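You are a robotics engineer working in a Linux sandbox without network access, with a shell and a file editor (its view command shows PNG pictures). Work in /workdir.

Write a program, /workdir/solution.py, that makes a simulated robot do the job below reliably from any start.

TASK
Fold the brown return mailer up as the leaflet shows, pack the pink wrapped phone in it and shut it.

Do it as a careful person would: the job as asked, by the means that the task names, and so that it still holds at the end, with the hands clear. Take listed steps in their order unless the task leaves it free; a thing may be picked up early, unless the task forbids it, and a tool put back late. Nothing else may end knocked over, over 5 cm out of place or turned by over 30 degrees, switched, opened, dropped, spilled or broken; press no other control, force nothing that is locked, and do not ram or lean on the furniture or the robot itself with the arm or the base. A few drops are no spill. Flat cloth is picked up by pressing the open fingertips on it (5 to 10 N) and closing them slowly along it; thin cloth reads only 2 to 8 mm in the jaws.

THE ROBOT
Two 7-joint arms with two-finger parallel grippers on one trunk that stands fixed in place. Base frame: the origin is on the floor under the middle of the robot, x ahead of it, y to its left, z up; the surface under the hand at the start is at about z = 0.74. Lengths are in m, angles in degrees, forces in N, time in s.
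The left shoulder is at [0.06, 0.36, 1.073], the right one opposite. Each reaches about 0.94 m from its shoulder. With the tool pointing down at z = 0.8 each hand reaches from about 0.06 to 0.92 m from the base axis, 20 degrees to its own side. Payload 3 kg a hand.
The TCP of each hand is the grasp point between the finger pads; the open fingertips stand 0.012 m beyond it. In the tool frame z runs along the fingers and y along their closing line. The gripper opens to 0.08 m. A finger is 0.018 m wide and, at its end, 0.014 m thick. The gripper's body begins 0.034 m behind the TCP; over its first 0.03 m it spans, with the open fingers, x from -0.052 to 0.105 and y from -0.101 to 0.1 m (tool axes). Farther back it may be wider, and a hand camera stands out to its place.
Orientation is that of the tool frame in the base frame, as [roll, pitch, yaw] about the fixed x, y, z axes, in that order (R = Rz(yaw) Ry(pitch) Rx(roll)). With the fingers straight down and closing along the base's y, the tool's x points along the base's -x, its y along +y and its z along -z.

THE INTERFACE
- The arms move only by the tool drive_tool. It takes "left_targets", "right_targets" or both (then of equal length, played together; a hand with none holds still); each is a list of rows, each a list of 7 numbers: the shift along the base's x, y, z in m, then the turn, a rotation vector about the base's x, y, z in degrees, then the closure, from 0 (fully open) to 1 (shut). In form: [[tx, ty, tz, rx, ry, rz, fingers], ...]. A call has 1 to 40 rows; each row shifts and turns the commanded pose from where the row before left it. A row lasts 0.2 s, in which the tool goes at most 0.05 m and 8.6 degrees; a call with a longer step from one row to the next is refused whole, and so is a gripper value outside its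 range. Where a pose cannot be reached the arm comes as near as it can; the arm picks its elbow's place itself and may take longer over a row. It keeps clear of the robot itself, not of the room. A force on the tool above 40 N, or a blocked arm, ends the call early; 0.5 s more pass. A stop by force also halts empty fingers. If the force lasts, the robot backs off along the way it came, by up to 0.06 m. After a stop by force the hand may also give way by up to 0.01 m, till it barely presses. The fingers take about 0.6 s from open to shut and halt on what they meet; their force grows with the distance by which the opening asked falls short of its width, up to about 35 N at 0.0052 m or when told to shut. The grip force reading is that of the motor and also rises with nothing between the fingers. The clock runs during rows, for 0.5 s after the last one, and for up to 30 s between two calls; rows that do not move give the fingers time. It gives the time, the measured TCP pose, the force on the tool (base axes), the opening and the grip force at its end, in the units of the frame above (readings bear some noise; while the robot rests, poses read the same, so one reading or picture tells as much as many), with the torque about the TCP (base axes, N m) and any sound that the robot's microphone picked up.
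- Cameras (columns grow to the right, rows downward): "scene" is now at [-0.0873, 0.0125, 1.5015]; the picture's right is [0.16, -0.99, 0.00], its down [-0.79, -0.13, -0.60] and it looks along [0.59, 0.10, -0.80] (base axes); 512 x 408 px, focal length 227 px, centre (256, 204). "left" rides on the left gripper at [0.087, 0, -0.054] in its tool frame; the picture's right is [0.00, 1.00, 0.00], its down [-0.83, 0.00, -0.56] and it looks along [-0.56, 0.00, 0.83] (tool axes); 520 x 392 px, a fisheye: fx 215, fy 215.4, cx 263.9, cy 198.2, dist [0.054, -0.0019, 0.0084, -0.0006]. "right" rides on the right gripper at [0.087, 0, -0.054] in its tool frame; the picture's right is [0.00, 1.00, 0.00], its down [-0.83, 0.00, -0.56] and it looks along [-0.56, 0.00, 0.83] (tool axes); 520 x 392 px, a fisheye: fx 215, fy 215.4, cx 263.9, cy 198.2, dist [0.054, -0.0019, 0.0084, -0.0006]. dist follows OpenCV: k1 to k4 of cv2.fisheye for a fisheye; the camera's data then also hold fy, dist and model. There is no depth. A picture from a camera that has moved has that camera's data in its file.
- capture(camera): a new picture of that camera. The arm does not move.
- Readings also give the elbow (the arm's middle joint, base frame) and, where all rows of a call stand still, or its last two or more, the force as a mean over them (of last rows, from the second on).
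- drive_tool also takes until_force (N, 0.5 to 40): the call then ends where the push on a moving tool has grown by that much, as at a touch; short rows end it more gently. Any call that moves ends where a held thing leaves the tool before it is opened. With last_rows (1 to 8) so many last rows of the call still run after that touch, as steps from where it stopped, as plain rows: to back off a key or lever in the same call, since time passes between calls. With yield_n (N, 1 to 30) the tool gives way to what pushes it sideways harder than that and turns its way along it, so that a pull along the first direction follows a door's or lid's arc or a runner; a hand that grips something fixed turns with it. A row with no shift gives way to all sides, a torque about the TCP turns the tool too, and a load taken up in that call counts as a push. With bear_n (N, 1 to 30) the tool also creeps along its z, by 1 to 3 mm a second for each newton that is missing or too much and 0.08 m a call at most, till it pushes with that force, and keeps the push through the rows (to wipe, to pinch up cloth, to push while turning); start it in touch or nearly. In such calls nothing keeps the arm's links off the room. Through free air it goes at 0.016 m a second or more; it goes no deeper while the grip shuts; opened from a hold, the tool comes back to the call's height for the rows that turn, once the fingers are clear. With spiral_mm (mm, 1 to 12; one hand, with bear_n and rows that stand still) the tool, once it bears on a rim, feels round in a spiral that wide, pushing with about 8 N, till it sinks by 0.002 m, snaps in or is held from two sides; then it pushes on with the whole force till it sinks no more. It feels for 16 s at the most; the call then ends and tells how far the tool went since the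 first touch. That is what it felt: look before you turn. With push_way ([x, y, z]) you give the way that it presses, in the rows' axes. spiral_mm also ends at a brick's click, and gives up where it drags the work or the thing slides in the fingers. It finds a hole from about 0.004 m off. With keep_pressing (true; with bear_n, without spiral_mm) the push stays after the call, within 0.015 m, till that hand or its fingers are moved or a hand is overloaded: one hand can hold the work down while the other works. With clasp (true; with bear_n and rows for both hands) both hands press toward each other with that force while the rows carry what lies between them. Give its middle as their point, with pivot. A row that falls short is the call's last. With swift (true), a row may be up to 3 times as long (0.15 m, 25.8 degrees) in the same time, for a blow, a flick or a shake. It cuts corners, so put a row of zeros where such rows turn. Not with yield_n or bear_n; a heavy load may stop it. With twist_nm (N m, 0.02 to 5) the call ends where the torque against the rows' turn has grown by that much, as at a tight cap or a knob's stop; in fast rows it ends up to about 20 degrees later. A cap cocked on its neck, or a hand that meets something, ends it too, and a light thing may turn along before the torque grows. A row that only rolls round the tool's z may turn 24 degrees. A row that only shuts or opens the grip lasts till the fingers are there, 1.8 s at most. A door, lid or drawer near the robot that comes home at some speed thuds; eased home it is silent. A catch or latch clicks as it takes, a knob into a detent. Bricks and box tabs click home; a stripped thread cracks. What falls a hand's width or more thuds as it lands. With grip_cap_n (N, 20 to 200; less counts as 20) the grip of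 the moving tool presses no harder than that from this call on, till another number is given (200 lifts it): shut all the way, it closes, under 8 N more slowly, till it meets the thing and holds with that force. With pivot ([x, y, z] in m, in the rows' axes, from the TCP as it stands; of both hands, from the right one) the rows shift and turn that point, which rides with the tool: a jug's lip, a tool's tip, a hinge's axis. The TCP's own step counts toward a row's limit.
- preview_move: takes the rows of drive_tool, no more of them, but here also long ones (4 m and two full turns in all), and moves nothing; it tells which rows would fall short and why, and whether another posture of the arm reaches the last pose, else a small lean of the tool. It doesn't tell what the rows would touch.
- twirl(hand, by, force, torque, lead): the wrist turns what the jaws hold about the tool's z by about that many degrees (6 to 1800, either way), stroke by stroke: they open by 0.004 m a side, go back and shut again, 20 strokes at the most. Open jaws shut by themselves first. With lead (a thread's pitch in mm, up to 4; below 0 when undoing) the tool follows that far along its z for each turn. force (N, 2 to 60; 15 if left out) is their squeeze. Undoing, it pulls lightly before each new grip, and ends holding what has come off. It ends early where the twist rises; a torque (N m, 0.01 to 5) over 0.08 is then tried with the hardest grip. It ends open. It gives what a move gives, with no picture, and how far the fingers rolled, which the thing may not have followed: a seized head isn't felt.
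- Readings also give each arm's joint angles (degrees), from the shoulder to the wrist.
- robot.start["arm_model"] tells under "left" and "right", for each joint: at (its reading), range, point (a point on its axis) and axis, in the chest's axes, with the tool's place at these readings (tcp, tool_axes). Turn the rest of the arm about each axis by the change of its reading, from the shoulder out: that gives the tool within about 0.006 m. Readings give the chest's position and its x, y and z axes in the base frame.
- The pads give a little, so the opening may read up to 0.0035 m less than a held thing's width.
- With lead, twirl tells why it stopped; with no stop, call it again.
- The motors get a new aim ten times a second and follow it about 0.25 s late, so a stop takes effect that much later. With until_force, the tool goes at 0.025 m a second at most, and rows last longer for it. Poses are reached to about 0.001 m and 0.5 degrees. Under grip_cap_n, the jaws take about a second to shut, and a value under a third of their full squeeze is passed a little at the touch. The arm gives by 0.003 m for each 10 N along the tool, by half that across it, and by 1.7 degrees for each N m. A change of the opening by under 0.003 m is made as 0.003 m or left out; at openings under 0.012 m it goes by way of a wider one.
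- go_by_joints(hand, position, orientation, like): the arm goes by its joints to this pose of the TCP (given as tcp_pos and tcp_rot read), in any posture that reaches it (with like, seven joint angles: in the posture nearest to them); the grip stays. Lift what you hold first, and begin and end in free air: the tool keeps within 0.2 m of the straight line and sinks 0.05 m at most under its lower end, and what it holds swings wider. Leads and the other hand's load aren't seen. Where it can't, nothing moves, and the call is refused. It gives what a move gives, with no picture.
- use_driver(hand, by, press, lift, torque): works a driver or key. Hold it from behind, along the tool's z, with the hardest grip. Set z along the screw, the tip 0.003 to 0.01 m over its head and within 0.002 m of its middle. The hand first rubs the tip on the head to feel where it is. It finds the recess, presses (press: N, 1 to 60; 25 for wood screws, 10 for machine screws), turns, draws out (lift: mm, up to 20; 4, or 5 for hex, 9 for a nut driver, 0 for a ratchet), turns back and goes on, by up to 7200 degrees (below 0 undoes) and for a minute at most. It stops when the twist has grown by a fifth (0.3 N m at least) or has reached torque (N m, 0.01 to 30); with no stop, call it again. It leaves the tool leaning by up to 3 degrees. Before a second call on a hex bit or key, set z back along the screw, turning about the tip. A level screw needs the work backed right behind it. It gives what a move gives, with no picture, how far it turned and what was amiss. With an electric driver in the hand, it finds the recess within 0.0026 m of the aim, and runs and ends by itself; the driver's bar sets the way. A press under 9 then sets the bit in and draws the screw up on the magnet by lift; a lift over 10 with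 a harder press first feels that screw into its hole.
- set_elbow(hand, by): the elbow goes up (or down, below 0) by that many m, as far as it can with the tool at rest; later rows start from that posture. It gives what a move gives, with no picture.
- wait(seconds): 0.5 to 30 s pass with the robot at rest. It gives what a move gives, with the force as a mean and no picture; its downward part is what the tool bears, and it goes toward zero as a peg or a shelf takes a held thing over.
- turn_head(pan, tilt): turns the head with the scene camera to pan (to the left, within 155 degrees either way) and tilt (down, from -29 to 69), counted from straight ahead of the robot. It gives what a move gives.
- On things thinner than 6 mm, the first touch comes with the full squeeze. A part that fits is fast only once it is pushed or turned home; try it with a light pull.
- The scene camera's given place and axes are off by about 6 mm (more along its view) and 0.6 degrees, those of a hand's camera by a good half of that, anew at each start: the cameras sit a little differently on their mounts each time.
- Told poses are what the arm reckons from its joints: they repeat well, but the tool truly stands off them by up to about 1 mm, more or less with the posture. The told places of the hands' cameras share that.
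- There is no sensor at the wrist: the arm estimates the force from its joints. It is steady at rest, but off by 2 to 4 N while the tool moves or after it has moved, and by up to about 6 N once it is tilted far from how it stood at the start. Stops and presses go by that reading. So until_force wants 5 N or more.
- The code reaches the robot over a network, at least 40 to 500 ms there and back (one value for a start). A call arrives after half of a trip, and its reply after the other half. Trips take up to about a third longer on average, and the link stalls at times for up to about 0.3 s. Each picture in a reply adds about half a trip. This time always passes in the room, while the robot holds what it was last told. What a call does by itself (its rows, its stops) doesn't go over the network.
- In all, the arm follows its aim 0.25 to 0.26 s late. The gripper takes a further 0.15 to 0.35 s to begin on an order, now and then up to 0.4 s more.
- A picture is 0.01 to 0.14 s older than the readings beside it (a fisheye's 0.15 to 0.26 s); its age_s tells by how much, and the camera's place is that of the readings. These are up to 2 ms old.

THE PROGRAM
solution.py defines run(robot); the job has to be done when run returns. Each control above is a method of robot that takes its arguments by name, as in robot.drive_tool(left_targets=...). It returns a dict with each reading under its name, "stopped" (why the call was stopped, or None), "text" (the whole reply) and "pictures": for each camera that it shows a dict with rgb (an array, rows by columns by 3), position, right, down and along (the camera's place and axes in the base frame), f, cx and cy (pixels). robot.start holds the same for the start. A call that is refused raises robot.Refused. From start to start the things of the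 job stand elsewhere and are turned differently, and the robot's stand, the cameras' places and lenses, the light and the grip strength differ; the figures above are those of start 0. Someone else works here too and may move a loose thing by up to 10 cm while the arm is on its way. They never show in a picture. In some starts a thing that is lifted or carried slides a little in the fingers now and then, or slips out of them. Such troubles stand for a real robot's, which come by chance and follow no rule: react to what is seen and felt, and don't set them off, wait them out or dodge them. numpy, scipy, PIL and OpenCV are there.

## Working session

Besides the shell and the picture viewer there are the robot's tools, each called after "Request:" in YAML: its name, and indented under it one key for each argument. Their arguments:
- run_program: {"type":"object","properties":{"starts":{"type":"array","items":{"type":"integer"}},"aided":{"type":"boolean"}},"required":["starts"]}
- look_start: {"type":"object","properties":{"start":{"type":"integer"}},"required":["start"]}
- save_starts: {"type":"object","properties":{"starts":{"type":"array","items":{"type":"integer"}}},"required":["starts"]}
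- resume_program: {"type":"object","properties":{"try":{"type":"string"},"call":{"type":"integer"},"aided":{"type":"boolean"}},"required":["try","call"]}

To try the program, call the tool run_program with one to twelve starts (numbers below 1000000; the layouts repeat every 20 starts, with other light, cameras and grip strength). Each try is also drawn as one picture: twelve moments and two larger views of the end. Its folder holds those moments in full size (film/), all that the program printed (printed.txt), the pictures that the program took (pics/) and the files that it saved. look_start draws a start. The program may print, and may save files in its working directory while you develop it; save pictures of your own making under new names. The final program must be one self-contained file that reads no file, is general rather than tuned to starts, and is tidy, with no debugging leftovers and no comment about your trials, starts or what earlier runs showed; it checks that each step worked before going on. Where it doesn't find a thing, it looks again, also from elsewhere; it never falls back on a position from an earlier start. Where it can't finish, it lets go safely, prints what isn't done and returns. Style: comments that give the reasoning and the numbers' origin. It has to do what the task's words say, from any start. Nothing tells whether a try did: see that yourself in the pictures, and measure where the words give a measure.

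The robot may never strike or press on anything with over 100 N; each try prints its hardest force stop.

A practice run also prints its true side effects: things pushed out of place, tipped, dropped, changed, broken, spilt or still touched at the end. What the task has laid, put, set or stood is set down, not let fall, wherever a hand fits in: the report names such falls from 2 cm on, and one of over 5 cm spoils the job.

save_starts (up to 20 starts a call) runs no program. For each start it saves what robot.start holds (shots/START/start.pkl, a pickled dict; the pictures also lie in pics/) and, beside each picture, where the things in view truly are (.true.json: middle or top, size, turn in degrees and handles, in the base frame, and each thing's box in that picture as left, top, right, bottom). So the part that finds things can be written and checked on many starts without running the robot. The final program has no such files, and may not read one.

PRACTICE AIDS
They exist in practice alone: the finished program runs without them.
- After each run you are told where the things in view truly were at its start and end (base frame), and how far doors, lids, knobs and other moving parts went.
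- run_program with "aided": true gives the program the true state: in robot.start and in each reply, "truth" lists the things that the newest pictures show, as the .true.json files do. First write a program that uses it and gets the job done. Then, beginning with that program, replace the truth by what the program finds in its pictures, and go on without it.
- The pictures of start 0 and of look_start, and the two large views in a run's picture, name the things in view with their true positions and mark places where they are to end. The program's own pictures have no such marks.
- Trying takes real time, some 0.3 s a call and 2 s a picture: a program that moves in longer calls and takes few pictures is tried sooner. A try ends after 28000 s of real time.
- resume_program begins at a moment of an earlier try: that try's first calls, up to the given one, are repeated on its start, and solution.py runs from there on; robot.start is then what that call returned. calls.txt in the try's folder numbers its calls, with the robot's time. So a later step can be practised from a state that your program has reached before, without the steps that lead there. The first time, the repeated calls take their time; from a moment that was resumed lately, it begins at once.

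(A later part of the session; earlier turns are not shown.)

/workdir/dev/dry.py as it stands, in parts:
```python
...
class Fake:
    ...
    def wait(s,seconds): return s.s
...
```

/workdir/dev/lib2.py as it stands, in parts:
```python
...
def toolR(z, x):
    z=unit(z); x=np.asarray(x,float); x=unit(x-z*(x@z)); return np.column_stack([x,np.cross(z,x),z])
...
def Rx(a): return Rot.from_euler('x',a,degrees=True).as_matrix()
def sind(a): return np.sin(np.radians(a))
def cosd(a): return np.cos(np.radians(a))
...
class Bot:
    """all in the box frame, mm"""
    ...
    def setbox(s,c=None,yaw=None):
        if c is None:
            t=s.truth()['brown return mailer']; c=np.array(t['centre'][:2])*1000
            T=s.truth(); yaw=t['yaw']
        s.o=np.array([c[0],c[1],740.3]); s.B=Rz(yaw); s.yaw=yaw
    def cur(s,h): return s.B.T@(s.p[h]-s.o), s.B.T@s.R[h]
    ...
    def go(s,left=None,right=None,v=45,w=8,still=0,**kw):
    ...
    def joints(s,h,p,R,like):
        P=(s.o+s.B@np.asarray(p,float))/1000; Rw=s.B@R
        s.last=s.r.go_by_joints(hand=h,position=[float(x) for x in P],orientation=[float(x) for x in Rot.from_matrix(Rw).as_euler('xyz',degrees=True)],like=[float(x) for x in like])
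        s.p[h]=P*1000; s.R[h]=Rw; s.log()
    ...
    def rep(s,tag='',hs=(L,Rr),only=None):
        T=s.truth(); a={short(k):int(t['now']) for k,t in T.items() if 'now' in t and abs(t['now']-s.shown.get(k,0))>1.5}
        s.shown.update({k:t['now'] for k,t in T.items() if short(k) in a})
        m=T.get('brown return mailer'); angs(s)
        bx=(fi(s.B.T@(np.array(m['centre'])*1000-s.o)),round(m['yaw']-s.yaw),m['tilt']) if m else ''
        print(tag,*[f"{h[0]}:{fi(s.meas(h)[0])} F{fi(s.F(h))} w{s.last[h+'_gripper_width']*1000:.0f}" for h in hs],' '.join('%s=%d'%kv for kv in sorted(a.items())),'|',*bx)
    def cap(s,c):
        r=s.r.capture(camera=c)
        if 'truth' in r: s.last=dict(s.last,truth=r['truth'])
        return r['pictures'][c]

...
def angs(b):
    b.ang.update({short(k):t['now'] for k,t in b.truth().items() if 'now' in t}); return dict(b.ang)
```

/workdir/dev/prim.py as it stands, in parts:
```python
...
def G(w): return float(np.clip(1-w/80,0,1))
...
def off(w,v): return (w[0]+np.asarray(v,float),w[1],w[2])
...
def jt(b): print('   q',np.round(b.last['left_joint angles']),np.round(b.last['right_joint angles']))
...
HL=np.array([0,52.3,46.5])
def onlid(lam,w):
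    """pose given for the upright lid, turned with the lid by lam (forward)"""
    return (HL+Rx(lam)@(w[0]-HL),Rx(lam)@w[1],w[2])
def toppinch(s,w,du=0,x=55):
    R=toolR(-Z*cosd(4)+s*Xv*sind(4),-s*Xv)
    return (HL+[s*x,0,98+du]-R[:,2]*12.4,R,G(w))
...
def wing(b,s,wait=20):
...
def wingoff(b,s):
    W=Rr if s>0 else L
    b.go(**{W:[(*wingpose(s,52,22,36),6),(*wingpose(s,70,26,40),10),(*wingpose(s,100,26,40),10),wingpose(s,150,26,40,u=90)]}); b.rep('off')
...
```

Request:
resume_program:
  try: "075_start17"
  call: 214
  aided: true

```text
start 17: the program ran to its end; ended at 459 s after 20 calls; force stops 0; side effects: return box lid is still touched; return box flap is still touched; picture: runs/077_start17/film.png
truly, at the start (base frame, m): brown return mailer middle [0.426, 0.065, 0.741], turned -17.0 degrees; pink wrapped phone middle [0.539, -0.114, 0.751], turned 156.0 degrees; brown return mailer inside top [0.427, 0.068, 0.743], turned -17.0 degrees; red front shell middle [0.564, -0.318, 0.751], turned -90.0 degrees; white keypad middle [0.424, -0.318, 0.756], turned -90.0 degrees; brown return mailer right front ear middle [0.512, -0.038, 0.741], turned to -0.0 degrees (shut 90.0, open 0.0); green keypad board middle [0.564, -0.403, 0.754], turned -90.0 degrees; small display middle [0.424, -0.403, 0.755], turned -90.0 degrees; large parts board middle [0.507, -0.403, 0.746], turned -90.0 degrees; brown return mailer front wall middle [0.405, -0.006, 0.741], turned to 0.0 degrees (shut 90.0, open 0.0); brown return mailer tuck flap middle [0.49, 0.27, 0.741], turned to -0.0 degrees (shut 90.0, open 0.0); brown return mailer right inner wall middle [0.586, 0.016, 0.741], turned to 0.0 degrees (shut 90.0, open 0.0); brown return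 mailer right wall top middle [0.562, 0.023, 0.741], turned to 0.0 degrees (shut 90.0, open 0.0); brown return mailer lid middle [0.469, 0.205, 0.741], turned to -0.0 degrees (shut 90.0, open 0.0); brown return mailer right outer wall middle [0.537, 0.03, 0.741], turned to -0.0 degrees (shut 90.0, open 0.0); brown return mailer left lid wing middle [0.376, 0.235, 0.741], turned to 0.0 degrees (shut 90.0, open 0.0)
truly, at the end (base frame, m): brown return mailer middle [0.421, 0.034, 0.741], turned -90.0 degrees; pink wrapped phone middle [0.421, 0.03, 0.754], turned -91.0 degrees; brown return mailer inside top [0.425, 0.034, 0.743], turned -90.0 degrees; brown return mailer tuck flap middle [0.472, 0.034, 0.905], turned to 0.3 degrees (shut 90.0, open 0.0); brown return mailer left lid wing middle [0.457, 0.112, 0.838], turned to 103.5 degrees (shut 90.0, open 0.0); brown return mailer lid middle [0.472, 0.034, 0.836], turned to -1.6 degrees (shut 90.0, open 0.0); brown return mailer left wall top middle [0.421, 0.125, 0.786], turned to 91.3 degrees (shut 90.0, open 0.0); brown return mailer left outer wall middle [0.421, 0.128, 0.764], turned to 89.4 degrees (shut 90.0, open 0.0); brown return mailer back wall middle [0.472, 0.034, 0.764], turned to 91.2 degrees (shut 90.0, open 0.0); brown return mailer left inner wall middle [0.421, 0.121, 0.765], turned to 87.8 degrees (shut 90.0, open 0.0); brown return mailer right lid wing middle [0.471, -0.064, 0.838], turned to 0.3 degrees (shut 90.0, open 0.0); brown return mailer front wall middle [0.369, 0.035, 0.764], turned to 89.4 degrees (shut 90.0, open 0.0); brown return mailer right wall top middle [0.42, -0.056, 0.787], turned to 87.9 degrees (shut 90.0, open 0.0); brown return mailer right inner wall middle [0.42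, -0.052, 0.765], turned to 91.1 degrees (shut 90.0, open 0.0); brown return mailer right outer wall middle [0.42, -0.059, 0.764], turned to 89.4 degrees (shut 90.0, open 0.0); leaflet middle [0.826, 0.107, 0.873], turned -97.0 degrees
truly, parts that move: brown return mailer right front ear turns from 90 (shut) to 0 (open) degrees: -0 at the start, -0 to -0 on the way, -0 at the end; brown return mailer front wall turns from 90 (shut) to 0 (open) degrees: 0 at the start, 0 to 89.4 on the way, 89.4 at the end; brown return mailer tuck flap turns from 90 (shut) to 0 (open) degrees: -0 at the start, -0 to 4.9 on the way, 0.3 at the end; brown return mailer right inner wall turns from 90 (shut) to 0 (open) degrees: 0 at the start, 0 to 91.1 on the way, 91.1 at the end; brown return mailer right wall top turns from 90 (shut) to 0 (open) degrees: 0 at the start, 0 to 87.9 on the way, 87.9 at the end; brown return mailer lid turns from 90 (shut) to 0 (open) degrees: -0 at the start, -32.6 to -0 on the way, -1.6 at the end; brown return mailer right outer wall turns from 90 (shut) to 0 (open) degrees: -0 at the start, -0 to 89.4 on the way, 89.4 at the end; brown return mailer left lid wing turns from 90 (shut) to 0 (open) degrees: 0 at the start, -0.3 to 172 on the way, 103.5 at the end
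dragged l:-63,-52,38 F-0,0,-1 w3 r:124,-17,200 F1,0,-1 w62 Linn=87 Lout=89 Ltop=91 Rout=89 Rtop=87 bwall=89 fwall=88 lid=-32 | 1,-0,2 0 0
   q [ 69. -44. -86. 173. -37.  21. -67.] [ 12.  53.  36.  70.  -4.  87. -45.]
top l:-214,-62,148 F1,-0,-0 w36 r:-53,112,140 F0,0,-0 w3  | -0,-1,2 0 0
upright l:-214,-62,148 F1,-0,-0 w36 r:-54,52,157 F1,1,2 w3 bwall=91 lid=-4 tuck=3 | -1,-4,2 0 0
behind l:-118,100,113 F2,-1,0 w50 r:-53,52,157 F1,1,3 w3 Rinn=91 | -0,-5,2 0 0
   q [ 105.  -87. -114.  140.  -26.   22.  -88.] [ 13.  27.  35. 116. -19.  40. -31.]
w20 l:-120,85,114 F2,-1,2 w50 r:-53,51,158 F2,-1,3 w3 Lwing=12 | -0,-5,2 0 0
w60 l:-113,68,114 F2,-0,4 w50 r:-53,51,158 F2,-2,3 w3 Lwing=55 | -0,-6,2 0 0
w90 l:-99,52,113 F1,-2,2 w50 r:-53,52,157 F2,-1,2 w3 Lwing=89 | -0,-7,2 0 0
w140 l:-78,59,113 F1,-3,1 w50 r:-52,52,157 F3,1,2 w3 Lwing=141 lid=-6 tuck=4 | -0,-7,2 0 0
in l:-65,48,114 F2,-4,2 w16 r:-53,52,157 F3,1,2 w3 Lwing=164 | -0,-7,2 0 0
squeezed l:-65,50,114 F1,-4,4 w6 r:-53,52,158 F1,1,2 w3 Lwing=172 lid=-2 tuck=1 | 0,0,2 1 0
waited l:-65,51,114 F3,-3,3 w6 r:-53,52,158 F2,1,4 w3  | 1,2,2 1 0
off l:-164,46,142 F2,-4,2 w40 r:-53,52,158 F2,1,3 w3 Lwing=103 | 0,1,2 0 0
 l:-164,46,142 F2,-4,2 w40 r:-53,52,158 F2,1,3 w3  | 0,1,2 0 0
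```

```bash
cd /workdir; cat >> dev/prim.py <<'EOF'
def tuckpose(s,u,n,w=50,x=25):
    R=toolR(-Z,-s*Xv)
    return (HL+[s*x,-n+w/2,u+12.4],R,G(w))
def tuck(b,s,top=125):
    W=L if s>0 else Rr
    C1=lambda a,r:tuckpose(s,100+r*cosd(a)+1.5*sind(a),r*sind(a)-1.5*cosd(a)-14)
    C2=lambda a,r:tuckpose(s,100+r*cosd(a)+1.5*sind(a),r*sind(a)-1.5*cosd(a))
    c0=C1(-18,33)
    b.go(**{W:[off(c0,[0,0,25]),c0]}); b.rep('behind')
    for grp in (((-9,32),(0,32),(10,32),(20,32)),((30,32),(40,32),(50,33),(60,35)),((70,38),(80,42),(90,45))):
        b.go(**{W:[C1(*g) for g in grp]}); b.rep('t%d'%grp[-1][0])
    b.go(**{W:[C2(a,31) for a in range(100,top+1,5)]},still=2); b.rep('t%d'%top)
    b.go(**{W:[C2(a,31) for a in range(top-10,89,-10)]+[tuckpose(s,125,31),tuckpose(s,170,31)]}); b.rep('rel')
def lidpress(lam,u,gap=0,t=25,w=60):
    R=toolR(-Z*cosd(t)-Yv*sind(t),Yv); U=Rx(lam)@Z; N=Rx(lam)@Yv
    return (HL+u*U+(1.5+gap+9*abs(R[:,0]@N))*N-R[:,2]*12.4,R,G(w))
def tuckpush(y,z,t=20,w=60):
    R=toolR(-Z*cosd(t)+Yv*sind(t),-Yv)
    return (np.array([0,y,z])-R@[-9,0,12.4],R,G(w))
def ontuck(th,be,r):
    a=be-th; return (HL[1]-99.8*cosd(th)-r*cosd(a)-1.5*sind(a),HL[2]+99.8*sind(th)-r*sind(a)+1.5*cosd(a))
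EOF
cat > dev/e54.py <<'EOF'
def run(robot):
    b=Bot(robot); b.cap('scene'); b.setbox(); b.g[Rr]=1
    s=1
    b.go(right=[(None,None,G(60))],still=3)
    c=b.cur(Rr)[0]; b.go(right=[(c+Z*60,),(np.array([230,0,230]),)]); b.cap('scene'); b.rep('free'); b.setbox(); lam=angs(b)['lid']
    b.joints(L,[-120,40,260],toppinch(s,60)[1],[10,10,20,140,-30,48,-38])
    b.go(left=[(np.array([20,40,240]),toppinch(s,60)[1],G(60)),onlid(lam,toppinch(s,60,50))]); jt(b)
    b.go(left=[(*onlid(lam,toppinch(s,60,0)),12),onlid(lam,toppinch(s,0,0))],still=2); b.cap('scene'); b.rep('top')
    b.go(left=[onlid(a,toppinch(s,0,-0.5)) for a in np.linspace(lam,0,5)[1:]]); b.rep('upright')
    wing(b,s,0)
    b.go(left=[(None,None,G(40))],still=2); b.go(left=[toppinch(s,50,50)]); b.cap('scene'); b.rep('free')
    tuck(b,s); wingoff(b,s); b.cap('scene'); b.rep()
EOF
cat dev/lib2.py dev/prim.py dev/e54.py > solution.py; tail -1 runs/077_start17/calls.txt
```

```text
234 458.7 s capture
```

Request:
resume_program:
  try: "077_start17"
  call: 234
  aided: true

```text
start 17: the program ran to its end; ended at 501 s after 28 calls; force stops 0; side effects: none; picture: runs/078_start17/film.png
truly, at the start (base frame, m): brown return mailer middle [0.426, 0.065, 0.741], turned -17.0 degrees; pink wrapped phone middle [0.539, -0.114, 0.751], turned 156.0 degrees; brown return mailer inside top [0.427, 0.068, 0.743], turned -17.0 degrees; red front shell middle [0.564, -0.318, 0.751], turned -90.0 degrees; white keypad middle [0.424, -0.318, 0.756], turned -90.0 degrees; brown return mailer right front ear middle [0.512, -0.038, 0.741], turned to -0.0 degrees (shut 90.0, open 0.0); green keypad board middle [0.564, -0.403, 0.754], turned -90.0 degrees; small display middle [0.424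, -0.403, 0.755], turned -90.0 degrees; large parts board middle [0.507, -0.403, 0.746], turned -90.0 degrees; brown return mailer front wall middle [0.405, -0.006, 0.741], turned to 0.0 degrees (shut 90.0, open 0.0); brown return mailer tuck flap middle [0.49, 0.27, 0.741], turned to -0.0 degrees (shut 90.0, open 0.0); brown return mailer right inner wall middle [0.586, 0.016, 0.741], turned to 0.0 degrees (shut 90.0, open 0.0); brown return mailer right wall top middle [0.562, 0.023, 0.741], turned to 0.0 degrees (shut 90.0, open 0.0); brown return mailer lid middle [0.469, 0.205, 0.741], turned to -0.0 degrees (shut 90.0, open 0.0); brown return mailer right outer wall middle [0.537, 0.03, 0.741], turned to -0.0 degrees (shut 90.0, open 0.0); brown return mailer left lid wing middle [0.376, 0.235, 0.741], turned to 0.0 degrees (shut 90.0, open 0.0)
truly, at the end (base frame, m): brown return mailer middle [0.426, 0.028, 0.741], turned -95.0 degrees; pink wrapped phone middle [0.422, 0.024, 0.754], turned -96.0 degrees; brown return mailer inside top [0.43, 0.027, 0.743], turned -95.0 degrees; brown return mailer tuck flap middle [0.482, 0.022, 0.897], turned to 60.6 degrees (shut 90.0, open 0.0); brown return mailer right lid wing middle [0.465, -0.055, 0.84], turned to 103.4 degrees (shut 90.0, open 0.0); brown return mailer right wall top middle [0.418, -0.062, 0.787], turned to 87.9 degrees (shut 90.0, open 0.0); brown return mailer lid middle [0.487, 0.022, 0.835], turned to -11.7 degrees (shut 90.0, open 0.0); brown return mailer right outer wall middle [0.418, -0.066, 0.764], turned to 89.3 degrees (shut 90.0, open 0.0); brown return mailer left lid wing middle [0.48, 0.101, 0.84], turned to 103.4 degrees (shut 90.0, open 0.0); brown return mailer back wall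 middle [0.478, 0.023, 0.764], turned to 90.4 degrees (shut 90.0, open 0.0); brown return mailer left wall top middle [0.435, 0.117, 0.786], turned to 91.3 degrees (shut 90.0, open 0.0); brown return mailer front wall middle [0.375, 0.032, 0.764], turned to 89.5 degrees (shut 90.0, open 0.0); white keypad middle [0.424, -0.318, 0.756], turned -90.0 degrees; brown return mailer left inner wall middle [0.435, 0.114, 0.765], turned to 87.8 degrees (shut 90.0, open 0.0); brown return mailer left outer wall middle [0.435, 0.121, 0.764], turned to 89.4 degrees (shut 90.0, open 0.0); red front shell middle [0.564, -0.318, 0.751], turned -90.0 degrees
truly, parts that move: brown return mailer right front ear turns from 90 (shut) to 0 (open) degrees: -0 at the start, -0 to -0 on the way, -0 at the end; brown return mailer front wall turns from 90 (shut) to 0 (open) degrees: 0 at the start, 0 to 89.5 on the way, 89.5 at the end; brown return mailer tuck flap turns from 90 (shut) to 0 (open) degrees: -0 at the start, -0 to 117.4 on the way, 60.6 at the end; brown return mailer right inner wall turns from 90 (shut) to 0 (open) degrees: 0 at the start, 0 to 0 on the way, 0 at the end; brown return mailer right wall top turns from 90 (shut) to 0 (open) degrees: 0 at the start, 0 to 87.9 on the way, 87.9 at the end; brown return mailer lid turns from 90 (shut) to 0 (open) degrees: -0 at the start, -32.6 to 0.5 on the way, -11.7 at the end; brown return mailer right outer wall turns from 90 (shut) to 0 (open) degrees: -0 at the start, -0 to 89.4 on the way, 89.3 at the end; brown return mailer left lid wing turns from 90 (shut) to 0 (open) degrees: 0 at the start, -0.3 to 172 on the way, 103.4 at the end
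free l:-164,45,141 F2,-2,3 w40 r:229,-0,229 F-0,1,-0 w60 Linn=87 Lout=89 Ltop=91 Lwing=103 Rout=89 Rtop=87 bwall=91 fwall=89 lid=-12 | -0,-1,1 0 0
   q [ 40.  18.  -2. 112.  14.  58. -60.] [ -3. -20.  28. 154.  19.  43. -80.]
top l:54,75,155 F-1,0,2 w3 r:229,1,229 F1,1,-0 w60  | 1,-0,2 0 0
upright l:55,53,158 F0,-0,2 w3 r:229,1,229 F1,1,-1 w60 lid=-2 | 1,-1,2 0 0
behind l:54,53,158 F-1,0,2 w3 r:118,101,111 F-2,1,-1 w50 tuck=1 | 1,-2,2 0 0
   q [ 45.  16.  -3. 127.   7.  35. -53.] [   3.   27.   11.  131.   92.   62. -156.]
w20 l:55,52,158 F-1,-1,2 w3 r:120,86,112 F1,4,1 w49 Rwing=12 | 1,-2,2 0 0
w60 l:55,52,158 F-1,-2,2 w3 r:113,68,112 F-1,5,-0 w49 Rwing=55 | 1,-2,2 0 0
w90 l:54,53,158 F0,0,1 w3 r:98,52,112 F2,1,-1 w50 Rwing=90 lid=-4 | 1,-3,2 0 0
w140 l:54,53,158 F-1,1,2 w3 r:78,60,112 F2,0,-2 w50 Rwing=142 | -0,-3,2 0 0
in l:54,53,158 F-1,2,1 w3 r:64,49,112 F-1,1,-1 w16 Rwing=165 | 1,-3,2 0 0
squeezed l:54,53,158 F1,2,2 w3 r:64,50,111 F-2,-1,0 w6 Rwing=172 lid=-1 | 1,2,2 -1 0
free l:54,52,207 F0,-1,-1 w50 r:64,51,111 F-1,2,0 w6  | -1,5,2 -3 0
behind l:24,103,190 F1,2,0 w50 r:64,51,112 F-1,1,0 w6  | -1,5,2 -3 0
t20 l:25,84,190 F-1,6,-1 w49 r:64,49,111 F-0,-4,-0 w6 lid=0 tuck=12 | -1,4,2 -2 0
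t60 l:24,65,180 F-1,7,2 w49 r:64,48,111 F-0,-6,0 w6 tuck=49 | -1,3,1 -2 0
t90 l:25,48,163 F2,2,3 w49 r:64,49,111 F-1,-3,0 w6 tuck=84 | -1,4,1 -2 0
t125 l:26,51,145 F0,-1,5 w50 r:64,51,111 F-1,-0,-1 w6 tuck=117 | -1,5,1 -3 0
rel l:25,46,229 F2,2,-2 w50 r:64,51,111 F-1,1,-1 w6 tuck=60 | -1,6,2 -3 0
off l:25,47,229 F2,1,-2 w50 r:165,46,140 F-2,2,-2 w40 Rwing=103 lid=-11 | 6,6,1 -5 0
 l:25,47,229 F2,1,-2 w50 r:165,46,140 F-2,2,-2 w40  | 6,6,1 -5 0
```

```bash
cd /workdir; cat > dev/e55.py <<'EOF'
def run(robot):
    b=Bot(robot); b.cap('scene'); b.setbox(); lam=angs(b)['lid']
    p0=lidpress(lam,88,14); q0=tuckpush(-130,110)
    b.go(left=[(np.array([0,130,260]),p0[1],p0[2]),off(p0,[0,15,50]),p0],right=[(np.array([200,-60,200]),)]); jt(b)
    b.go(right=[off(q0,[0,-30,30])]); jt(b); b.cap('right'); b.rep('ready')
    U=lambda a:np.interp(a,[0,30,60,78,90],[88,76,42,42,60]); D=lambda a:-np.interp(a,[0,40,60],[0,1,2])
    for grp in ((-8,-2,4,10),(15,20,25,30),(35,40,45),(50,55,60)):
        b.go(left=[lidpress(a,U(a),D(a)) for a in grp]); b.rep('l%d'%grp[-1])
    b.cap('right')
    T=lambda be,r=29,th=30:tuckpush(*ontuck(th,be,r))
    b.go(right=[T(35,32)]); b.rep('over')
    for grp in ((45,55,65,75),(85,95),(102,108,112)):
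        b.go(right=[T(a) for a in grp]); b.rep('t%d'%grp[-1])
    for th,y,z in ((26,-40,60),(22,-41.5,56),(18,-44,54),(15,-46.5,54)):
        b.go(left=[(*lidpress(90-th,42,-2),2)],right=[(*tuckpush(y,z),2)]); b.rep('th%d'%th)
    b.cap('right')
    b.go(right=[(*tuckpush(-60,58),5),tuckpush(-120,100)]); b.rep('away')
    for a in (80,85,90):
        b.go(left=[(*lidpress(a,U(a),-3),4)]); b.rep('l%d'%a)
    b.go(left=[(*lidpress(90,80,-3),5)]); b.rep('home'); b.cap('right')
    b.go(left=[(*lidpress(90,80,10),4),lidpress(90,60,100)]); b.rep('free'); b.last=b.r.wait(seconds=10); b.cap('scene'); b.rep('end')
EOF
cat dev/lib2.py dev/prim.py dev/e55.py > solution.py; tail -1 runs/078_start17/calls.txt
```

```text
262 501.3 s capture
```

Request:
resume_program:
  try: "078_start17"
  call: 262
  aided: true

```text
start 17: the program ran to its end; ended at 509 s after 3 calls; force stops 0; side effects: none; picture: runs/079_start17/film.png
truly, at the start (base frame, m): brown return mailer middle [0.426, 0.065, 0.741], turned -17.0 degrees; pink wrapped phone middle [0.539, -0.114, 0.751], turned 156.0 degrees; brown return mailer inside top [0.427, 0.068, 0.743], turned -17.0 degrees; red front shell middle [0.564, -0.318, 0.751], turned -90.0 degrees; white keypad middle [0.424, -0.318, 0.756], turned -90.0 degrees; brown return mailer right front ear middle [0.512, -0.038, 0.741], turned to -0.0 degrees (shut 90.0, open 0.0); green keypad board middle [0.564, -0.403, 0.754], turned -90.0 degrees; small display middle [0.424, -0.403, 0.755], turned -90.0 degrees; large parts board middle [0.507, -0.403, 0.746], turned -90.0 degrees; brown return mailer front wall middle [0.405, -0.006, 0.741], turned to 0.0 degrees (shut 90.0, open 0.0); brown return mailer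 tuck flap middle [0.49, 0.27, 0.741], turned to -0.0 degrees (shut 90.0, open 0.0); brown return mailer right inner wall middle [0.586, 0.016, 0.741], turned to 0.0 degrees (shut 90.0, open 0.0); brown return mailer right wall top middle [0.562, 0.023, 0.741], turned to 0.0 degrees (shut 90.0, open 0.0); brown return mailer lid middle [0.469, 0.205, 0.741], turned to -0.0 degrees (shut 90.0, open 0.0); brown return mailer right outer wall middle [0.537, 0.03, 0.741], turned to -0.0 degrees (shut 90.0, open 0.0); brown return mailer left lid wing middle [0.376, 0.235, 0.741], turned to 0.0 degrees (shut 90.0, open 0.0)
truly, at the end (base frame, m): brown return mailer middle [0.426, 0.028, 0.741], turned -95.0 degrees; pink wrapped phone middle [0.422, 0.024, 0.754], turned -96.0 degrees; brown return mailer tuck flap middle [0.482, 0.022, 0.897], turned to 60.6 degrees (shut 90.0, open 0.0); brown return mailer lid middle [0.487, 0.022, 0.835], turned to -11.7 degrees (shut 90.0, open 0.0); brown return mailer left lid wing middle [0.48, 0.101, 0.84], turned to 103.4 degrees (shut 90.0, open 0.0); brown return mailer right lid wing middle [0.465, -0.055, 0.84], turned to 103.4 degrees (shut 90.0, open 0.0); brown return mailer back wall middle [0.478, 0.023, 0.764], turned to 90.4 degrees (shut 90.0, open 0.0); brown return mailer left wall top middle [0.435, 0.117, 0.786], turned to 91.3 degrees (shut 90.0, open 0.0); brown return mailer right wall top middle [0.418, -0.062, 0.787], turned to 87.9 degrees (shut 90.0, open 0.0); brown return mailer front wall middle [0.375, 0.032, 0.764], turned to 89.5 degrees (shut 90.0, open 0.0); brown return mailer left inner wall middle [0.435, 0.114, 0.765], turned to 87.8 degrees (shut 90.0, open 0.0); brown return mailer right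 inner wall middle [0.418, -0.059, 0.765], turned to 91.1 degrees (shut 90.0, open 0.0); brown return mailer left outer wall middle [0.435, 0.121, 0.764], turned to 89.4 degrees (shut 90.0, open 0.0); brown return mailer right outer wall middle [0.418, -0.066, 0.764], turned to 89.3 degrees (shut 90.0, open 0.0); leaflet middle [0.826, 0.107, 0.873], turned -97.0 degrees; red front shell middle [0.564, -0.318, 0.751], turned -90.0 degrees
truly, parts that move: brown return mailer right front ear turns from 90 (shut) to 0 (open) degrees: -0 at the start, -0 to -0 on the way, -0 at the end; brown return mailer front wall turns from 90 (shut) to 0 (open) degrees: 0 at the start, 0 to 89.5 on the way, 89.5 at the end; brown return mailer tuck flap turns from 90 (shut) to 0 (open) degrees: -0 at the start, -0 to 117.4 on the way, 60.6 at the end; brown return mailer right inner wall turns from 90 (shut) to 0 (open) degrees: 0 at the start, 0 to 91.1 on the way, 91.1 at the end; brown return mailer right wall top turns from 90 (shut) to 0 (open) degrees: 0 at the start, 0 to 87.9 on the way, 87.9 at the end; brown return mailer lid turns from 90 (shut) to 0 (open) degrees: -0 at the start, -13.6 to 0.5 on the way, -11.7 at the end; brown return mailer right outer wall turns from 90 (shut) to 0 (open) degrees: -0 at the start, -0 to 89.4 on the way, 89.3 at the end; brown return mailer left lid wing turns from 90 (shut) to 0 (open) degrees: 0 at the start, 0 to 103.5 on the way, 103.4 at the end
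   q [  32.   31.    0.  101.   12.   70. -158.] [  -2.  -12.    8.  167.   87.   71. -154.]
   !! ['right hand out of reach, approached as far as the arm can: row 14 (row 14: joint 5, 6 at its end (1 is at the shoulder); short by 0.009 m and 4.0 degrees)']
STOPPED None
```

```bash
cd /workdir; python3 - <<'EOF'
s=open('dev/e55.py').read()
s=s.replace("b.go(right=[off(q0,[0,-30,30])]); jt(b)","b.joints(Rr,*off(q0,[40,-10,70])[:2],[30,20,20,150,-20,60,40]); b.go(right=[off(q0,[0,0,20])]); jt(b)")
open('dev/e55.py','w').write(s)
EOF
cat dev/lib2.py dev/prim.py dev/e55.py > solution.py
```

```text
(no output)
```

Request:
resume_program:
  try: "078_start17"
  call: 262
  aided: true

```text
start 17: the program ran to its end; ended at 531 s after 22 calls; force stops 1, the hardest at 45 N; side effects: return box flap is still touched; picture: runs/080_start17/film.png
truly, at the start (base frame, m): brown return mailer middle [0.426, 0.065, 0.741], turned -17.0 degrees; pink wrapped phone middle [0.539, -0.114, 0.751], turned 156.0 degrees; brown return mailer inside top [0.427, 0.068, 0.743], turned -17.0 degrees; red front shell middle [0.564, -0.318, 0.751], turned -90.0 degrees; white keypad middle [0.424, -0.318, 0.756], turned -90.0 degrees; brown return mailer right front ear middle [0.512, -0.038, 0.741], turned to -0.0 degrees (shut 90.0, open 0.0); green keypad board middle [0.564, -0.403, 0.754], turned -90.0 degrees; small display middle [0.424, -0.403, 0.755], turned -90.0 degrees; large parts board middle [0.507, -0.403, 0.746], turned -90.0 degrees; brown return mailer front wall middle [0.405, -0.006, 0.741], turned to 0.0 degrees (shut 90.0, open 0.0); brown return mailer tuck flap middle [0.49, 0.27, 0.741], turned to -0.0 degrees (shut 90.0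, open 0.0); brown return mailer right inner wall middle [0.586, 0.016, 0.741], turned to 0.0 degrees (shut 90.0, open 0.0); brown return mailer right wall top middle [0.562, 0.023, 0.741], turned to 0.0 degrees (shut 90.0, open 0.0); brown return mailer lid middle [0.469, 0.205, 0.741], turned to -0.0 degrees (shut 90.0, open 0.0); brown return mailer right outer wall middle [0.537, 0.03, 0.741], turned to -0.0 degrees (shut 90.0, open 0.0); brown return mailer left lid wing middle [0.376, 0.235, 0.741], turned to 0.0 degrees (shut 90.0, open 0.0)
truly, at the end (base frame, m): brown return mailer middle [0.373, 0.033, 0.741], turned -95.0 degrees; pink wrapped phone middle [0.369, 0.029, 0.754], turned -95.0 degrees; brown return mailer inside top [0.377, 0.032, 0.743], turned -95.0 degrees; brown return mailer lid middle [0.433, 0.027, 0.835], turned to -13.3 degrees (shut 90.0, open 0.0); brown return mailer tuck flap middle [0.426, 0.028, 0.891], turned to 79.6 degrees (shut 90.0, open 0.0); brown return mailer back wall middle [0.424, 0.028, 0.764], turned to 91.5 degrees (shut 90.0, open 0.0); brown return mailer right lid wing middle [0.412, -0.049, 0.84], turned to 103.2 degrees (shut 90.0, open 0.0); brown return mailer left lid wing middle [0.425, 0.107, 0.84], turned to 103.3 degrees (shut 90.0, open 0.0); brown return mailer front wall middle [0.322, 0.037, 0.764], turned to 89.5 degrees (shut 90.0, open 0.0); brown return mailer right wall top middle [0.365, -0.057, 0.787], turned to 87.9 degrees (shut 90.0, open 0.0); brown return mailer left wall top middle [0.381, 0.122, 0.786], turned to 91.3 degrees (shut 90.0, open 0.0); brown return mailer right inner wall middle [0.366, -0.054, 0.765], turned to 91.1 degrees (shut 90.0, open 0.0); brown return mailer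 left inner wall middle [0.38, 0.119, 0.765], turned to 87.8 degrees (shut 90.0, open 0.0); brown return mailer right outer wall middle [0.365, -0.061, 0.764], turned to 89.4 degrees (shut 90.0, open 0.0); brown return mailer left outer wall middle [0.381, 0.126, 0.764], turned to 89.4 degrees (shut 90.0, open 0.0); white keypad middle [0.424, -0.318, 0.756], turned -90.0 degrees
truly, parts that move: brown return mailer right front ear turns from 90 (shut) to 0 (open) degrees: -0 at the start, -0 to -0 on the way, -0 at the end; brown return mailer front wall turns from 90 (shut) to 0 (open) degrees: 0 at the start, 0 to 89.5 on the way, 89.5 at the end; brown return mailer tuck flap turns from 90 (shut) to 0 (open) degrees: -0 at the start, -0 to 83.4 on the way, 79.6 at the end; brown return mailer right inner wall turns from 90 (shut) to 0 (open) degrees: 0 at the start, 0 to 91.1 on the way, 91.1 at the end; brown return mailer right wall top turns from 90 (shut) to 0 (open) degrees: 0 at the start, 0 to 87.9 on the way, 87.9 at the end; brown return mailer lid turns from 90 (shut) to 0 (open) degrees: -0 at the start, -15.2 to -0 on the way, -13.3 at the end; brown return mailer right outer wall turns from 90 (shut) to 0 (open) degrees: -0 at the start, -0 to 89.4 on the way, 89.4 at the end; brown return mailer left lid wing turns from 90 (shut) to 0 (open) degrees: 0 at the start, 0 to 103.4 on the way, 103.3 at the end
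   q [  31.   31.    2.  102.   11.   70. -158.] [  -2.  -12.    8.  167.   87.   71. -154.]
   q [  31.   31.    2.  102.   11.   70. -158.] [-43. -14. 109. 149. -18.  21.  88.]
ready l:0,100,139 F0,-1,-2 w60 r:0,-142,139 F2,2,-0 w60 Linn=87 Lout=89 Ltop=91 Lwing=103 Rinn=91 Rout=89 Rtop=87 Rwing=103 bwall=90 fwall=89 lid=-11 tuck=60 | 0,0,1 0 0
l10 l:-0,52,142 F1,-1,-4 w60 r:0,-143,139 F1,1,-1 w60 lid=-7 | 0,-25,1 0 0
l30 l:0,25,126 F1,-0,-1 w60 r:0,-143,139 F1,1,-1 w60  | 0,-47,1 0 0
l45 l:0,19,102 F-1,-0,-0 w60 r:0,-143,139 F1,1,-1 w60  | -0,-53,1 0 0
l60 l:1,27,90 F-0,4,21 w60 r:1,-143,139 F1,1,-1 w60 lid=-14 tuck=82 | -0,-53,1 0 0
over l:1,27,90 F0,3,21 w60 r:0,-79,104 F1,1,-2 w60  | -0,-53,1 0 0
t75 l:1,26,90 F0,4,21 w60 r:-0,-69,86 F1,1,-0 w60  | -0,-53,1 0 0
t95 l:1,27,90 F0,3,21 w60 r:0,-61,79 F-0,0,-1 w60  | -0,-53,1 0 0
t112 l:1,26,90 F-1,3,21 w60 r:0,-52,76 F0,1,-1 w60  | -0,-53,1 0 0
th26 l:1,26,89 F-2,5,25 w60 r:0,-53,69 F1,1,-1 w60  | -0,-53,1 0 0
th22 l:1,26,87 F-1,5,27 w60 r:0,-54,65 F1,0,-0 w60  | -0,-53,1 0 0
th18 l:1,26,86 F-0,6,28 w60 r:1,-57,63 F1,1,-0 w60  | -0,-53,1 0 0
th15 l:0,26,85 F-1,7,32 w60 r:0,-60,63 F1,2,-0 w60  | -0,-53,1 0 0
away l:1,26,85 F-3,8,31 w60 r:1,-133,108 F1,2,-1 w60  | -0,-53,1 0 0
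l80 l:1,23,84 F-3,8,37 w60 r:0,-133,109 F1,2,-1 w60  | -0,-53,1 0 0
STOPPED stopped in row 3 (left hand): the force on the tool passed its limit at 45 N (the readings are from after the stop); the commanded pose is now the measured one
```

```bash
cd /workdir; cat > dev/e55.py <<'EOF'
def run(robot):
    b=Bot(robot); b.cap('scene'); b.setbox(); lam=angs(b)['lid']
    p0=lidpress(lam,88,14); q0=tuckpush(-57,33,35)
    b.go(left=[(np.array([0,130,260]),p0[1],p0[2]),off(p0,[0,15,50]),p0],right=[(np.array([200,-60,200]),)]); jt(b)
    b.joints(Rr,*off(q0,[40,-50,110])[:2],[30,20,20,150,-20,60,40]); b.go(right=[off(q0,[0,-40,40]),off(q0,[0,-10,0]),(*q0,5)]); jt(b); b.cap('right'); b.rep('ready')
    b.o=b.o+b.B@[0,-4,0]
    U=lambda a:np.interp(a,[0,30,60,78,90],[88,76,42,42,60]); D=lambda a:-np.interp(a,[0,40,60],[0,1,2])
    for grp in ((-8,-2,4,10),(15,20,25),(30,35,39)):
        b.go(left=[lidpress(a,U(a),D(a)) for a in grp]); b.rep('l%d'%grp[-1])
    b.go(right=[tuckpush(-100,45,35),tuckpush(-110,100)])
    for grp in ((44,48),(52,56,60)):
        b.go(left=[lidpress(a,U(a),D(a)) for a in grp]); b.rep('l%d'%grp[-1])
    b.cap('right')
    T=lambda be,r=29,th=30:tuckpush(*ontuck(th,be,r))
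    b.go(right=[T(35,32)]); b.rep('over')
    for grp in ((45,55,65,75),(85,95),(102,108,112)):
        b.go(right=[T(a) for a in grp]); b.rep('t%d'%grp[-1])
    for th,y,z in ((26,-40,60),(22,-41.5,56),(18,-44,54),(15,-46.5,54)):
        b.go(left=[(*lidpress(90-th,42,-2),2)],right=[(*tuckpush(y,z),2)]); b.rep('th%d'%th)
    b.cap('right')
    b.go(right=[(*tuckpush(-60,58),5),tuckpush(-120,100)]); b.rep('away')
    for a in (80,85,90):
        b.go(left=[(*lidpress(a,U(a),-3),4)]); b.rep('l%d'%a)
    b.go(left=[(*lidpress(90,80,-3),5)]); b.rep('home'); b.cap('right')
    b.go(left=[(*lidpress(90,80,10),4),lidpress(90,60,100)]); b.rep('free'); b.last=b.r.wait(seconds=10); b.cap('scene'); b.rep('end')
EOF
cat dev/lib2.py dev/prim.py dev/e55.py > solution.py
```

```text
(no output)
```

Request:
resume_program:
  try: "078_start17"
  call: 262
  aided: true

```text
start 17: the program ran to its end; ended at 550 s after 30 calls; force stops 0; side effects: none; picture: runs/081_start17/film.png
truly, at the start (base frame, m): brown return mailer middle [0.426, 0.065, 0.741], turned -17.0 degrees; pink wrapped phone middle [0.539, -0.114, 0.751], turned 156.0 degrees; brown return mailer inside top [0.427, 0.068, 0.743], turned -17.0 degrees; red front shell middle [0.564, -0.318, 0.751], turned -90.0 degrees; white keypad middle [0.424, -0.318, 0.756], turned -90.0 degrees; brown return mailer right front ear middle [0.512, -0.038, 0.741], turned to -0.0 degrees (shut 90.0, open 0.0); green keypad board middle [0.564, -0.403, 0.754], turned -90.0 degrees; small display middle [0.424, -0.403, 0.755], turned -90.0 degrees; large parts board middle [0.507, -0.403, 0.746], turned -90.0 degrees; brown return mailer front wall middle [0.405, -0.006, 0.741], turned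 to 0.0 degrees (shut 90.0, open 0.0); brown return mailer tuck flap middle [0.49, 0.27, 0.741], turned to -0.0 degrees (shut 90.0, open 0.0); brown return mailer right inner wall middle [0.586, 0.016, 0.741], turned to 0.0 degrees (shut 90.0, open 0.0); brown return mailer right wall top middle [0.562, 0.023, 0.741], turned to 0.0 degrees (shut 90.0, open 0.0); brown return mailer lid middle [0.469, 0.205, 0.741], turned to -0.0 degrees (shut 90.0, open 0.0); brown return mailer right outer wall middle [0.537, 0.03, 0.741], turned to -0.0 degrees (shut 90.0, open 0.0); brown return mailer left lid wing middle [0.376, 0.235, 0.741], turned to 0.0 degrees (shut 90.0, open 0.0)
truly, at the end (base frame, m): brown return mailer middle [0.335, 0.038, 0.741], turned -95.0 degrees; pink wrapped phone middle [0.316, 0.036, 0.754], turned -94.0 degrees; brown return mailer inside top [0.339, 0.037, 0.743], turned -95.0 degrees; brown return mailer tuck flap middle [0.358, 0.036, 0.891], turned to 69.1 degrees (shut 90.0, open 0.0); brown return mailer lid middle [0.381, 0.034, 0.836], turned to 4.4 degrees (shut 90.0, open 0.0); brown return mailer front wall middle [0.284, 0.042, 0.764], turned to 90.3 degrees (shut 90.0, open 0.0); brown return mailer right lid wing middle [0.359, -0.043, 0.836], turned to 102.8 degrees (shut 90.0, open 0.0); brown return mailer left lid wing middle [0.372, 0.114, 0.836], turned to 102.8 degrees (shut 90.0, open 0.0); brown return mailer right wall top middle [0.328, -0.052, 0.787], turned to 87.9 degrees (shut 90.0, open 0.0); brown return mailer left wall top middle [0.342, 0.128, 0.786], turned to 91.3 degrees (shut 90.0, open 0.0); brown return mailer right inner wall middle [0.328, -0.048, 0.765], turned to 91.1 degrees (shut 90.0, open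 0.0); brown return mailer back wall middle [0.386, 0.034, 0.764], turned to 91.1 degrees (shut 90.0, open 0.0); brown return mailer left inner wall middle [0.342, 0.124, 0.765], turned to 87.8 degrees (shut 90.0, open 0.0); brown return mailer right outer wall middle [0.328, -0.055, 0.764], turned to 89.4 degrees (shut 90.0, open 0.0); brown return mailer left outer wall middle [0.343, 0.131, 0.764], turned to 89.4 degrees (shut 90.0, open 0.0); white keypad middle [0.424, -0.318, 0.756], turned -90.0 degrees
truly, parts that move: brown return mailer right front ear turns from 90 (shut) to 0 (open) degrees: -0 at the start, -0 to -0 on the way, -0 at the end; brown return mailer front wall turns from 90 (shut) to 0 (open) degrees: 0 at the start, 0 to 90.3 on the way, 90.3 at the end; brown return mailer tuck flap turns from 90 (shut) to 0 (open) degrees: -0 at the start, -0 to 120.2 on the way, 69.1 at the end; brown return mailer right inner wall turns from 90 (shut) to 0 (open) degrees: 0 at the start, 0 to 91.1 on the way, 91.1 at the end; brown return mailer right wall top turns from 90 (shut) to 0 (open) degrees: 0 at the start, 0 to 87.9 on the way, 87.9 at the end; brown return mailer lid turns from 90 (shut) to 0 (open) degrees: -0 at the start, -11.7 to 29.8 on the way, 4.4 at the end; brown return mailer right outer wall turns from 90 (shut) to 0 (open) degrees: -0 at the start, -0 to 89.4 on the way, 89.4 at the end; brown return mailer left lid wing turns from 90 (shut) to 0 (open) degrees: 0 at the start, 0 to 103.4 on the way, 102.8 at the end
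   q [  32.   31.    0.  101.   12.   70. -158.] [  -2.  -12.    8.  167.   87.   71. -154.]
   q [  32.   31.    0.  102.   12.   70. -158.] [-62. -46. 127. 144.  -8.  -1.  91.]
ready l:-0,99,139 F-0,-1,-2 w60 r:0,-71,38 F0,1,-1 w60 Linn=87 Lout=89 Ltop=91 Lwing=103 Rinn=91 Rout=89 Rtop=87 Rwing=103 bwall=90 fwall=89 lid=-11 tuck=60 | 0,0,1 0 0
l10 l:-0,52,143 F-2,1,-1 w60 r:-0,-68,38 F0,-0,-1 w60 lid=0 | 0,4,9 0 9
l25 l:0,31,132 F2,-0,1 w60 r:-0,-67,38 F0,0,-1 w60 lid=3 | -0,9,21 0 23
l39 l:-0,21,113 F0,4,1 w60 r:-0,-69,38 F0,-1,-2 w60 lid=29 tuck=55 | -1,6,16 0 16
l48 l:-0,19,97 F1,-0,-1 w60 r:0,-123,109 F0,1,-0 w60 lid=8 | -0,-38,1 0 0
l60 l:-0,22,79 F-0,0,-2 w60 r:0,-123,109 F1,1,-0 w60  | -1,-40,1 0 0
over l:0,22,80 F-0,0,-3 w60 r:-0,-79,103 F-0,-0,-1 w60  | -1,-40,2 0 0
t75 l:-0,22,80 F-0,3,-0 w60 r:-0,-69,86 F1,-1,0 w60 lid=10 tuck=82 | -1,-39,1 0 0
t95 l:0,22,80 F-0,2,-0 w60 r:-0,-61,80 F2,-1,0 w60 tuck=95 | -1,-39,1 0 0
t112 l:-0,23,80 F0,6,-0 w60 r:-1,-54,78 F1,-4,4 w60 tuck=100 | -1,-37,1 0 0
th26 l:-0,23,78 F1,6,1 w60 r:-1,-54,72 F3,-4,8 w60 tuck=120 | -1,-37,1 0 0
th22 l:0,22,76 F1,8,2 w60 r:-1,-56,70 F3,-7,13 w60 lid=13 | -1,-37,1 0 0
th18 l:0,22,75 F-0,9,2 w60 r:-2,-58,68 F3,-8,13 w60 lid=15 | -1,-37,1 0 0
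th15 l:-0,21,73 F0,9,1 w60 r:-2,-61,68 F3,-8,11 w60 lid=17 | -1,-37,1 0 0
away l:0,18,70 F-1,-0,-0 w60 r:-0,-132,109 F1,1,-1 w60 lid=10 tuck=69 | -2,-44,1 0 0
l80 l:0,13,67 F-1,-1,-0 w60 r:-0,-132,108 F1,1,-1 w60  | -1,-49,1 0 0
l85 l:0,6,65 F-1,0,-1 w60 r:-0,-132,108 F1,1,-1 w60  | -2,-57,1 0 0
l90 l:1,-2,60 F0,1,-1 w60 r:-0,-132,108 F1,1,-1 w60  | -2,-66,1 0 0
home l:0,-22,60 F0,-0,-1 w60 r:-0,-132,108 F1,1,-1 w60  | -2,-88,1 0 0
free l:-0,-2,164 F-1,-0,1 w60 r:-0,-132,108 F1,1,-1 w60 lid=4 | -2,-88,1 0 0
end l:-0,-3,163 F-1,-1,1 w60 r:-0,-133,108 F1,1,-1 w60  | -2,-88,1 0 0
```

```bash
cd /workdir; cat >> dev/prim.py <<'EOF'
def pulltuck(lam,be=62,r=8,gap=-1.5,t=None,w=60):
    if t is None: t=np.clip(lam-35,0,28)
    R=toolR(-Z*cosd(t)+Yv*sind(t),-Yv); D=Rx(lam+be)@Z; N=Rx(lam+be)@Yv
    return (HL+99.8*(Rx(lam)@Z)+r*D+(1.5+gap+9*abs(R[:,0]@N))*N-R[:,2]*12.4,R,G(w))
def hook(th,dy=0,dz=0,t=36,w=59):
    """rear fingertip against the back wall, front fingertip on the lid that stands th open"""
    R=toolR(-Z*cosd(t)-Yv*sind(t),-Xv); e=np.array([0,cosd(t),-sind(t)])
    y=53.5-w*cosd(t); z=HL[2]+(HL[1]-y)*np.tan(np.radians(th))+1.5/cosd(th)
    return (np.array([0,y+dy,z+dz])+e*w/2-R[:,2]*12.4,R,G(w))
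EOF
cat > dev/e56.py <<'EOF'
def run(robot):
    b=Bot(robot); b.cap('scene'); b.setbox(); lam=angs(b)['lid']
    h0=hook(30,5,0); q0=pulltuck(lam,gap=10)
    b.go(left=[(np.array([-60,130,280]),),off(h0,[-60,150,150])],right=[(np.array([200,-60,220]),)]); jt(b)
    b.joints(Rr,*off(q0,[60,-60,70])[:2],[30,20,20,150,-20,60,40]); b.go(right=[off(q0,[0,0,40]),(*q0,10)]); jt(b); b.cap('right'); b.rep('ready')
    for grp in ((lam,lam+4,lam+8,0),(5,10,15,20),(25,30,35,40),(45,50,55,60)):
        b.go(right=[(*pulltuck(a),8) for a in grp]); b.rep('l%d'%grp[-1])
    b.go(left=[off(h0,[0,40,50]),off(h0,[0,4,6]),(*h0,3)]); b.rep('hook'); jt(b)
    b.o=b.o+b.B@[0,5,0]
    b.cap('right')
    T=lambda be,r=29,th=30:tuckpush(*ontuck(th,be,r),28)
    b.go(right=[off(pulltuck(60),[0,-12,8]),T(45,32)],left=[(*hook(30,0,-1.5),2)]); b.rep('over')
    for grp in ((55,65,75),(85,95),(102,108,112)):
        b.go(right=[T(a) for a in grp]); b.rep('t%d'%grp[-1])
    for th,y,z in ((26,-39,61),(22,-41,58),(18,-44,57),(15,-46.5,57)):
        b.go(left=[(*hook(th,0,-2),2)],right=[(*tuckpush(y,z,28),2)]); b.rep('th%d'%th)
    b.cap('right')
    b.go(right=[(*tuckpush(-60,60,28),5),tuckpush(-120,100)]); b.rep('away')
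    for a,t,w in ((10,28,62),(5,20,66),(0,12,72)):
        b.go(left=[(*hook(a,0,-2.5,t,w),3)]); b.rep('l%d'%a)
    b.go(left=[(*hook(0,0,-4.5,12,72),2)]); b.rep('home'); b.cap('right')
    b.go(left=[(*hook(0,3,10,12,72),3),hook(0,3,100,12,72)]); b.rep('free'); b.last=b.r.wait(seconds=10); b.cap('scene'); b.rep('end')
EOF
cat dev/lib2.py dev/prim.py dev/e56.py > solution.py
```

```text
(no output)
```

Request:
resume_program:
  try: "078_start17"
  call: 262
  aided: true

```text
start 17: the program ran to its end; ended at 510 s after 4 calls; force stops 0; side effects: none; picture: runs/082_start17/film.png
truly, at the start (base frame, m): brown return mailer middle [0.426, 0.065, 0.741], turned -17.0 degrees; pink wrapped phone middle [0.539, -0.114, 0.751], turned 156.0 degrees; brown return mailer inside top [0.427, 0.068, 0.743], turned -17.0 degrees; red front shell middle [0.564, -0.318, 0.751], turned -90.0 degrees; white keypad middle [0.424, -0.318, 0.756], turned -90.0 degrees; brown return mailer right front ear middle [0.512, -0.038, 0.741], turned to -0.0 degrees (shut 90.0, open 0.0); green keypad board middle [0.564, -0.403, 0.754], turned -90.0 degrees; small display middle [0.424, -0.403, 0.755], turned -90.0 degrees; large parts board middle [0.507, -0.403, 0.746], turned -90.0 degrees; brown return mailer front wall middle [0.405, -0.006, 0.741], turned to 0.0 degrees (shut 90.0, open 0.0); brown return mailer tuck flap middle [0.49, 0.27, 0.741], turned to -0.0 degrees (shut 90.0, open 0.0); brown return mailer right inner wall middle [0.586, 0.016, 0.741], turned to 0.0 degrees (shut 90.0, open 0.0); brown return mailer right wall top middle [0.562, 0.023, 0.741], turned to 0.0 degrees (shut 90.0, open 0.0); brown return mailer lid middle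 [0.469, 0.205, 0.741], turned to -0.0 degrees (shut 90.0, open 0.0); brown return mailer right outer wall middle [0.537, 0.03, 0.741], turned to -0.0 degrees (shut 90.0, open 0.0); brown return mailer left lid wing middle [0.376, 0.235, 0.741], turned to 0.0 degrees (shut 90.0, open 0.0)
truly, at the end (base frame, m): brown return mailer middle [0.426, 0.028, 0.741], turned -95.0 degrees; pink wrapped phone middle [0.422, 0.024, 0.754], turned -96.0 degrees; brown return mailer inside top [0.43, 0.027, 0.743], turned -95.0 degrees; brown return mailer tuck flap middle [0.482, 0.022, 0.897], turned to 60.6 degrees (shut 90.0, open 0.0); brown return mailer lid middle [0.487, 0.022, 0.835], turned to -11.7 degrees (shut 90.0, open 0.0); brown return mailer right lid wing middle [0.465, -0.055, 0.84], turned to 103.4 degrees (shut 90.0, open 0.0); brown return mailer left lid wing middle [0.48, 0.101, 0.84], turned to 103.4 degrees (shut 90.0, open 0.0); brown return mailer back wall middle [0.478, 0.023, 0.764], turned to 90.4 degrees (shut 90.0, open 0.0); brown return mailer right wall top middle [0.418, -0.062, 0.787], turned to 87.9 degrees (shut 90.0, open 0.0); brown return mailer left wall top middle [0.435, 0.117, 0.786], turned to 91.3 degrees (shut 90.0, open 0.0); brown return mailer right inner wall middle [0.418, -0.059, 0.765], turned to 91.1 degrees (shut 90.0, open 0.0); brown return mailer right outer wall middle [0.418, -0.066, 0.764], turned to 89.3 degrees (shut 90.0, open 0.0); brown return mailer left inner wall middle [0.435, 0.114, 0.765], turned to 87.8 degrees (shut 90.0, open 0.0); brown return mailer front wall middle [0.375, 0.032, 0.764], turned to 89.5 degrees (shut 90.0, open 0.0); brown return mailer left outer wall middle [0.435, 0.121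, 0.764], turned to 89.4 degrees (shut 90.0, open 0.0); leaflet middle [0.826, 0.107, 0.873], turned -97.0 degrees
truly, parts that move: brown return mailer right front ear turns from 90 (shut) to 0 (open) degrees: -0 at the start, -0 to -0 on the way, -0 at the end; brown return mailer front wall turns from 90 (shut) to 0 (open) degrees: 0 at the start, 0 to 89.5 on the way, 89.5 at the end; brown return mailer tuck flap turns from 90 (shut) to 0 (open) degrees: -0 at the start, -0 to 60.6 on the way, 60.6 at the end; brown return mailer right inner wall turns from 90 (shut) to 0 (open) degrees: 0 at the start, 0 to 91.1 on the way, 91.1 at the end; brown return mailer right wall top turns from 90 (shut) to 0 (open) degrees: 0 at the start, 0 to 87.9 on the way, 87.9 at the end; brown return mailer lid turns from 90 (shut) to 0 (open) degrees: -0 at the start, -11.7 to -0 on the way, -11.7 at the end; brown return mailer right outer wall turns from 90 (shut) to 0 (open) degrees: -0 at the start, -0 to 89.3 on the way, 89.3 at the end; brown return mailer left lid wing turns from 90 (shut) to 0 (open) degrees: 0 at the start, 0 to 103.4 on the way, 103.4 at the end
   q [ 29.  46.  -9.  64.  16. 104. -75.] [  -2.  -17.    8.  168.   86.   72. -150.]
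   !! ['right hand out of reach, approached as far as the arm can: row 2 (row 2: the arm would meet the other arm; short by 0.02 m and 0.0 degrees)']
STOPPED None
```

```bash
cd /workdir; python3 - <<'EOF'
s=open('dev/e56.py').read()
s=s.replace("left=[(np.array([-60,130,280]),),off(h0,[-60,150,150])]","left=[(np.array([-160,80,280]),),off(h0,[-260,60,130])]")
s=s.replace("left=[off(h0,[0,40,50]),","left=[off(h0,[-60,50,70]),off(h0,[0,30,40]),")
open('dev/e56.py','w').write(s)
EOF
cat dev/lib2.py dev/prim.py dev/e56.py > solution.py
```

```text
(no output)
```

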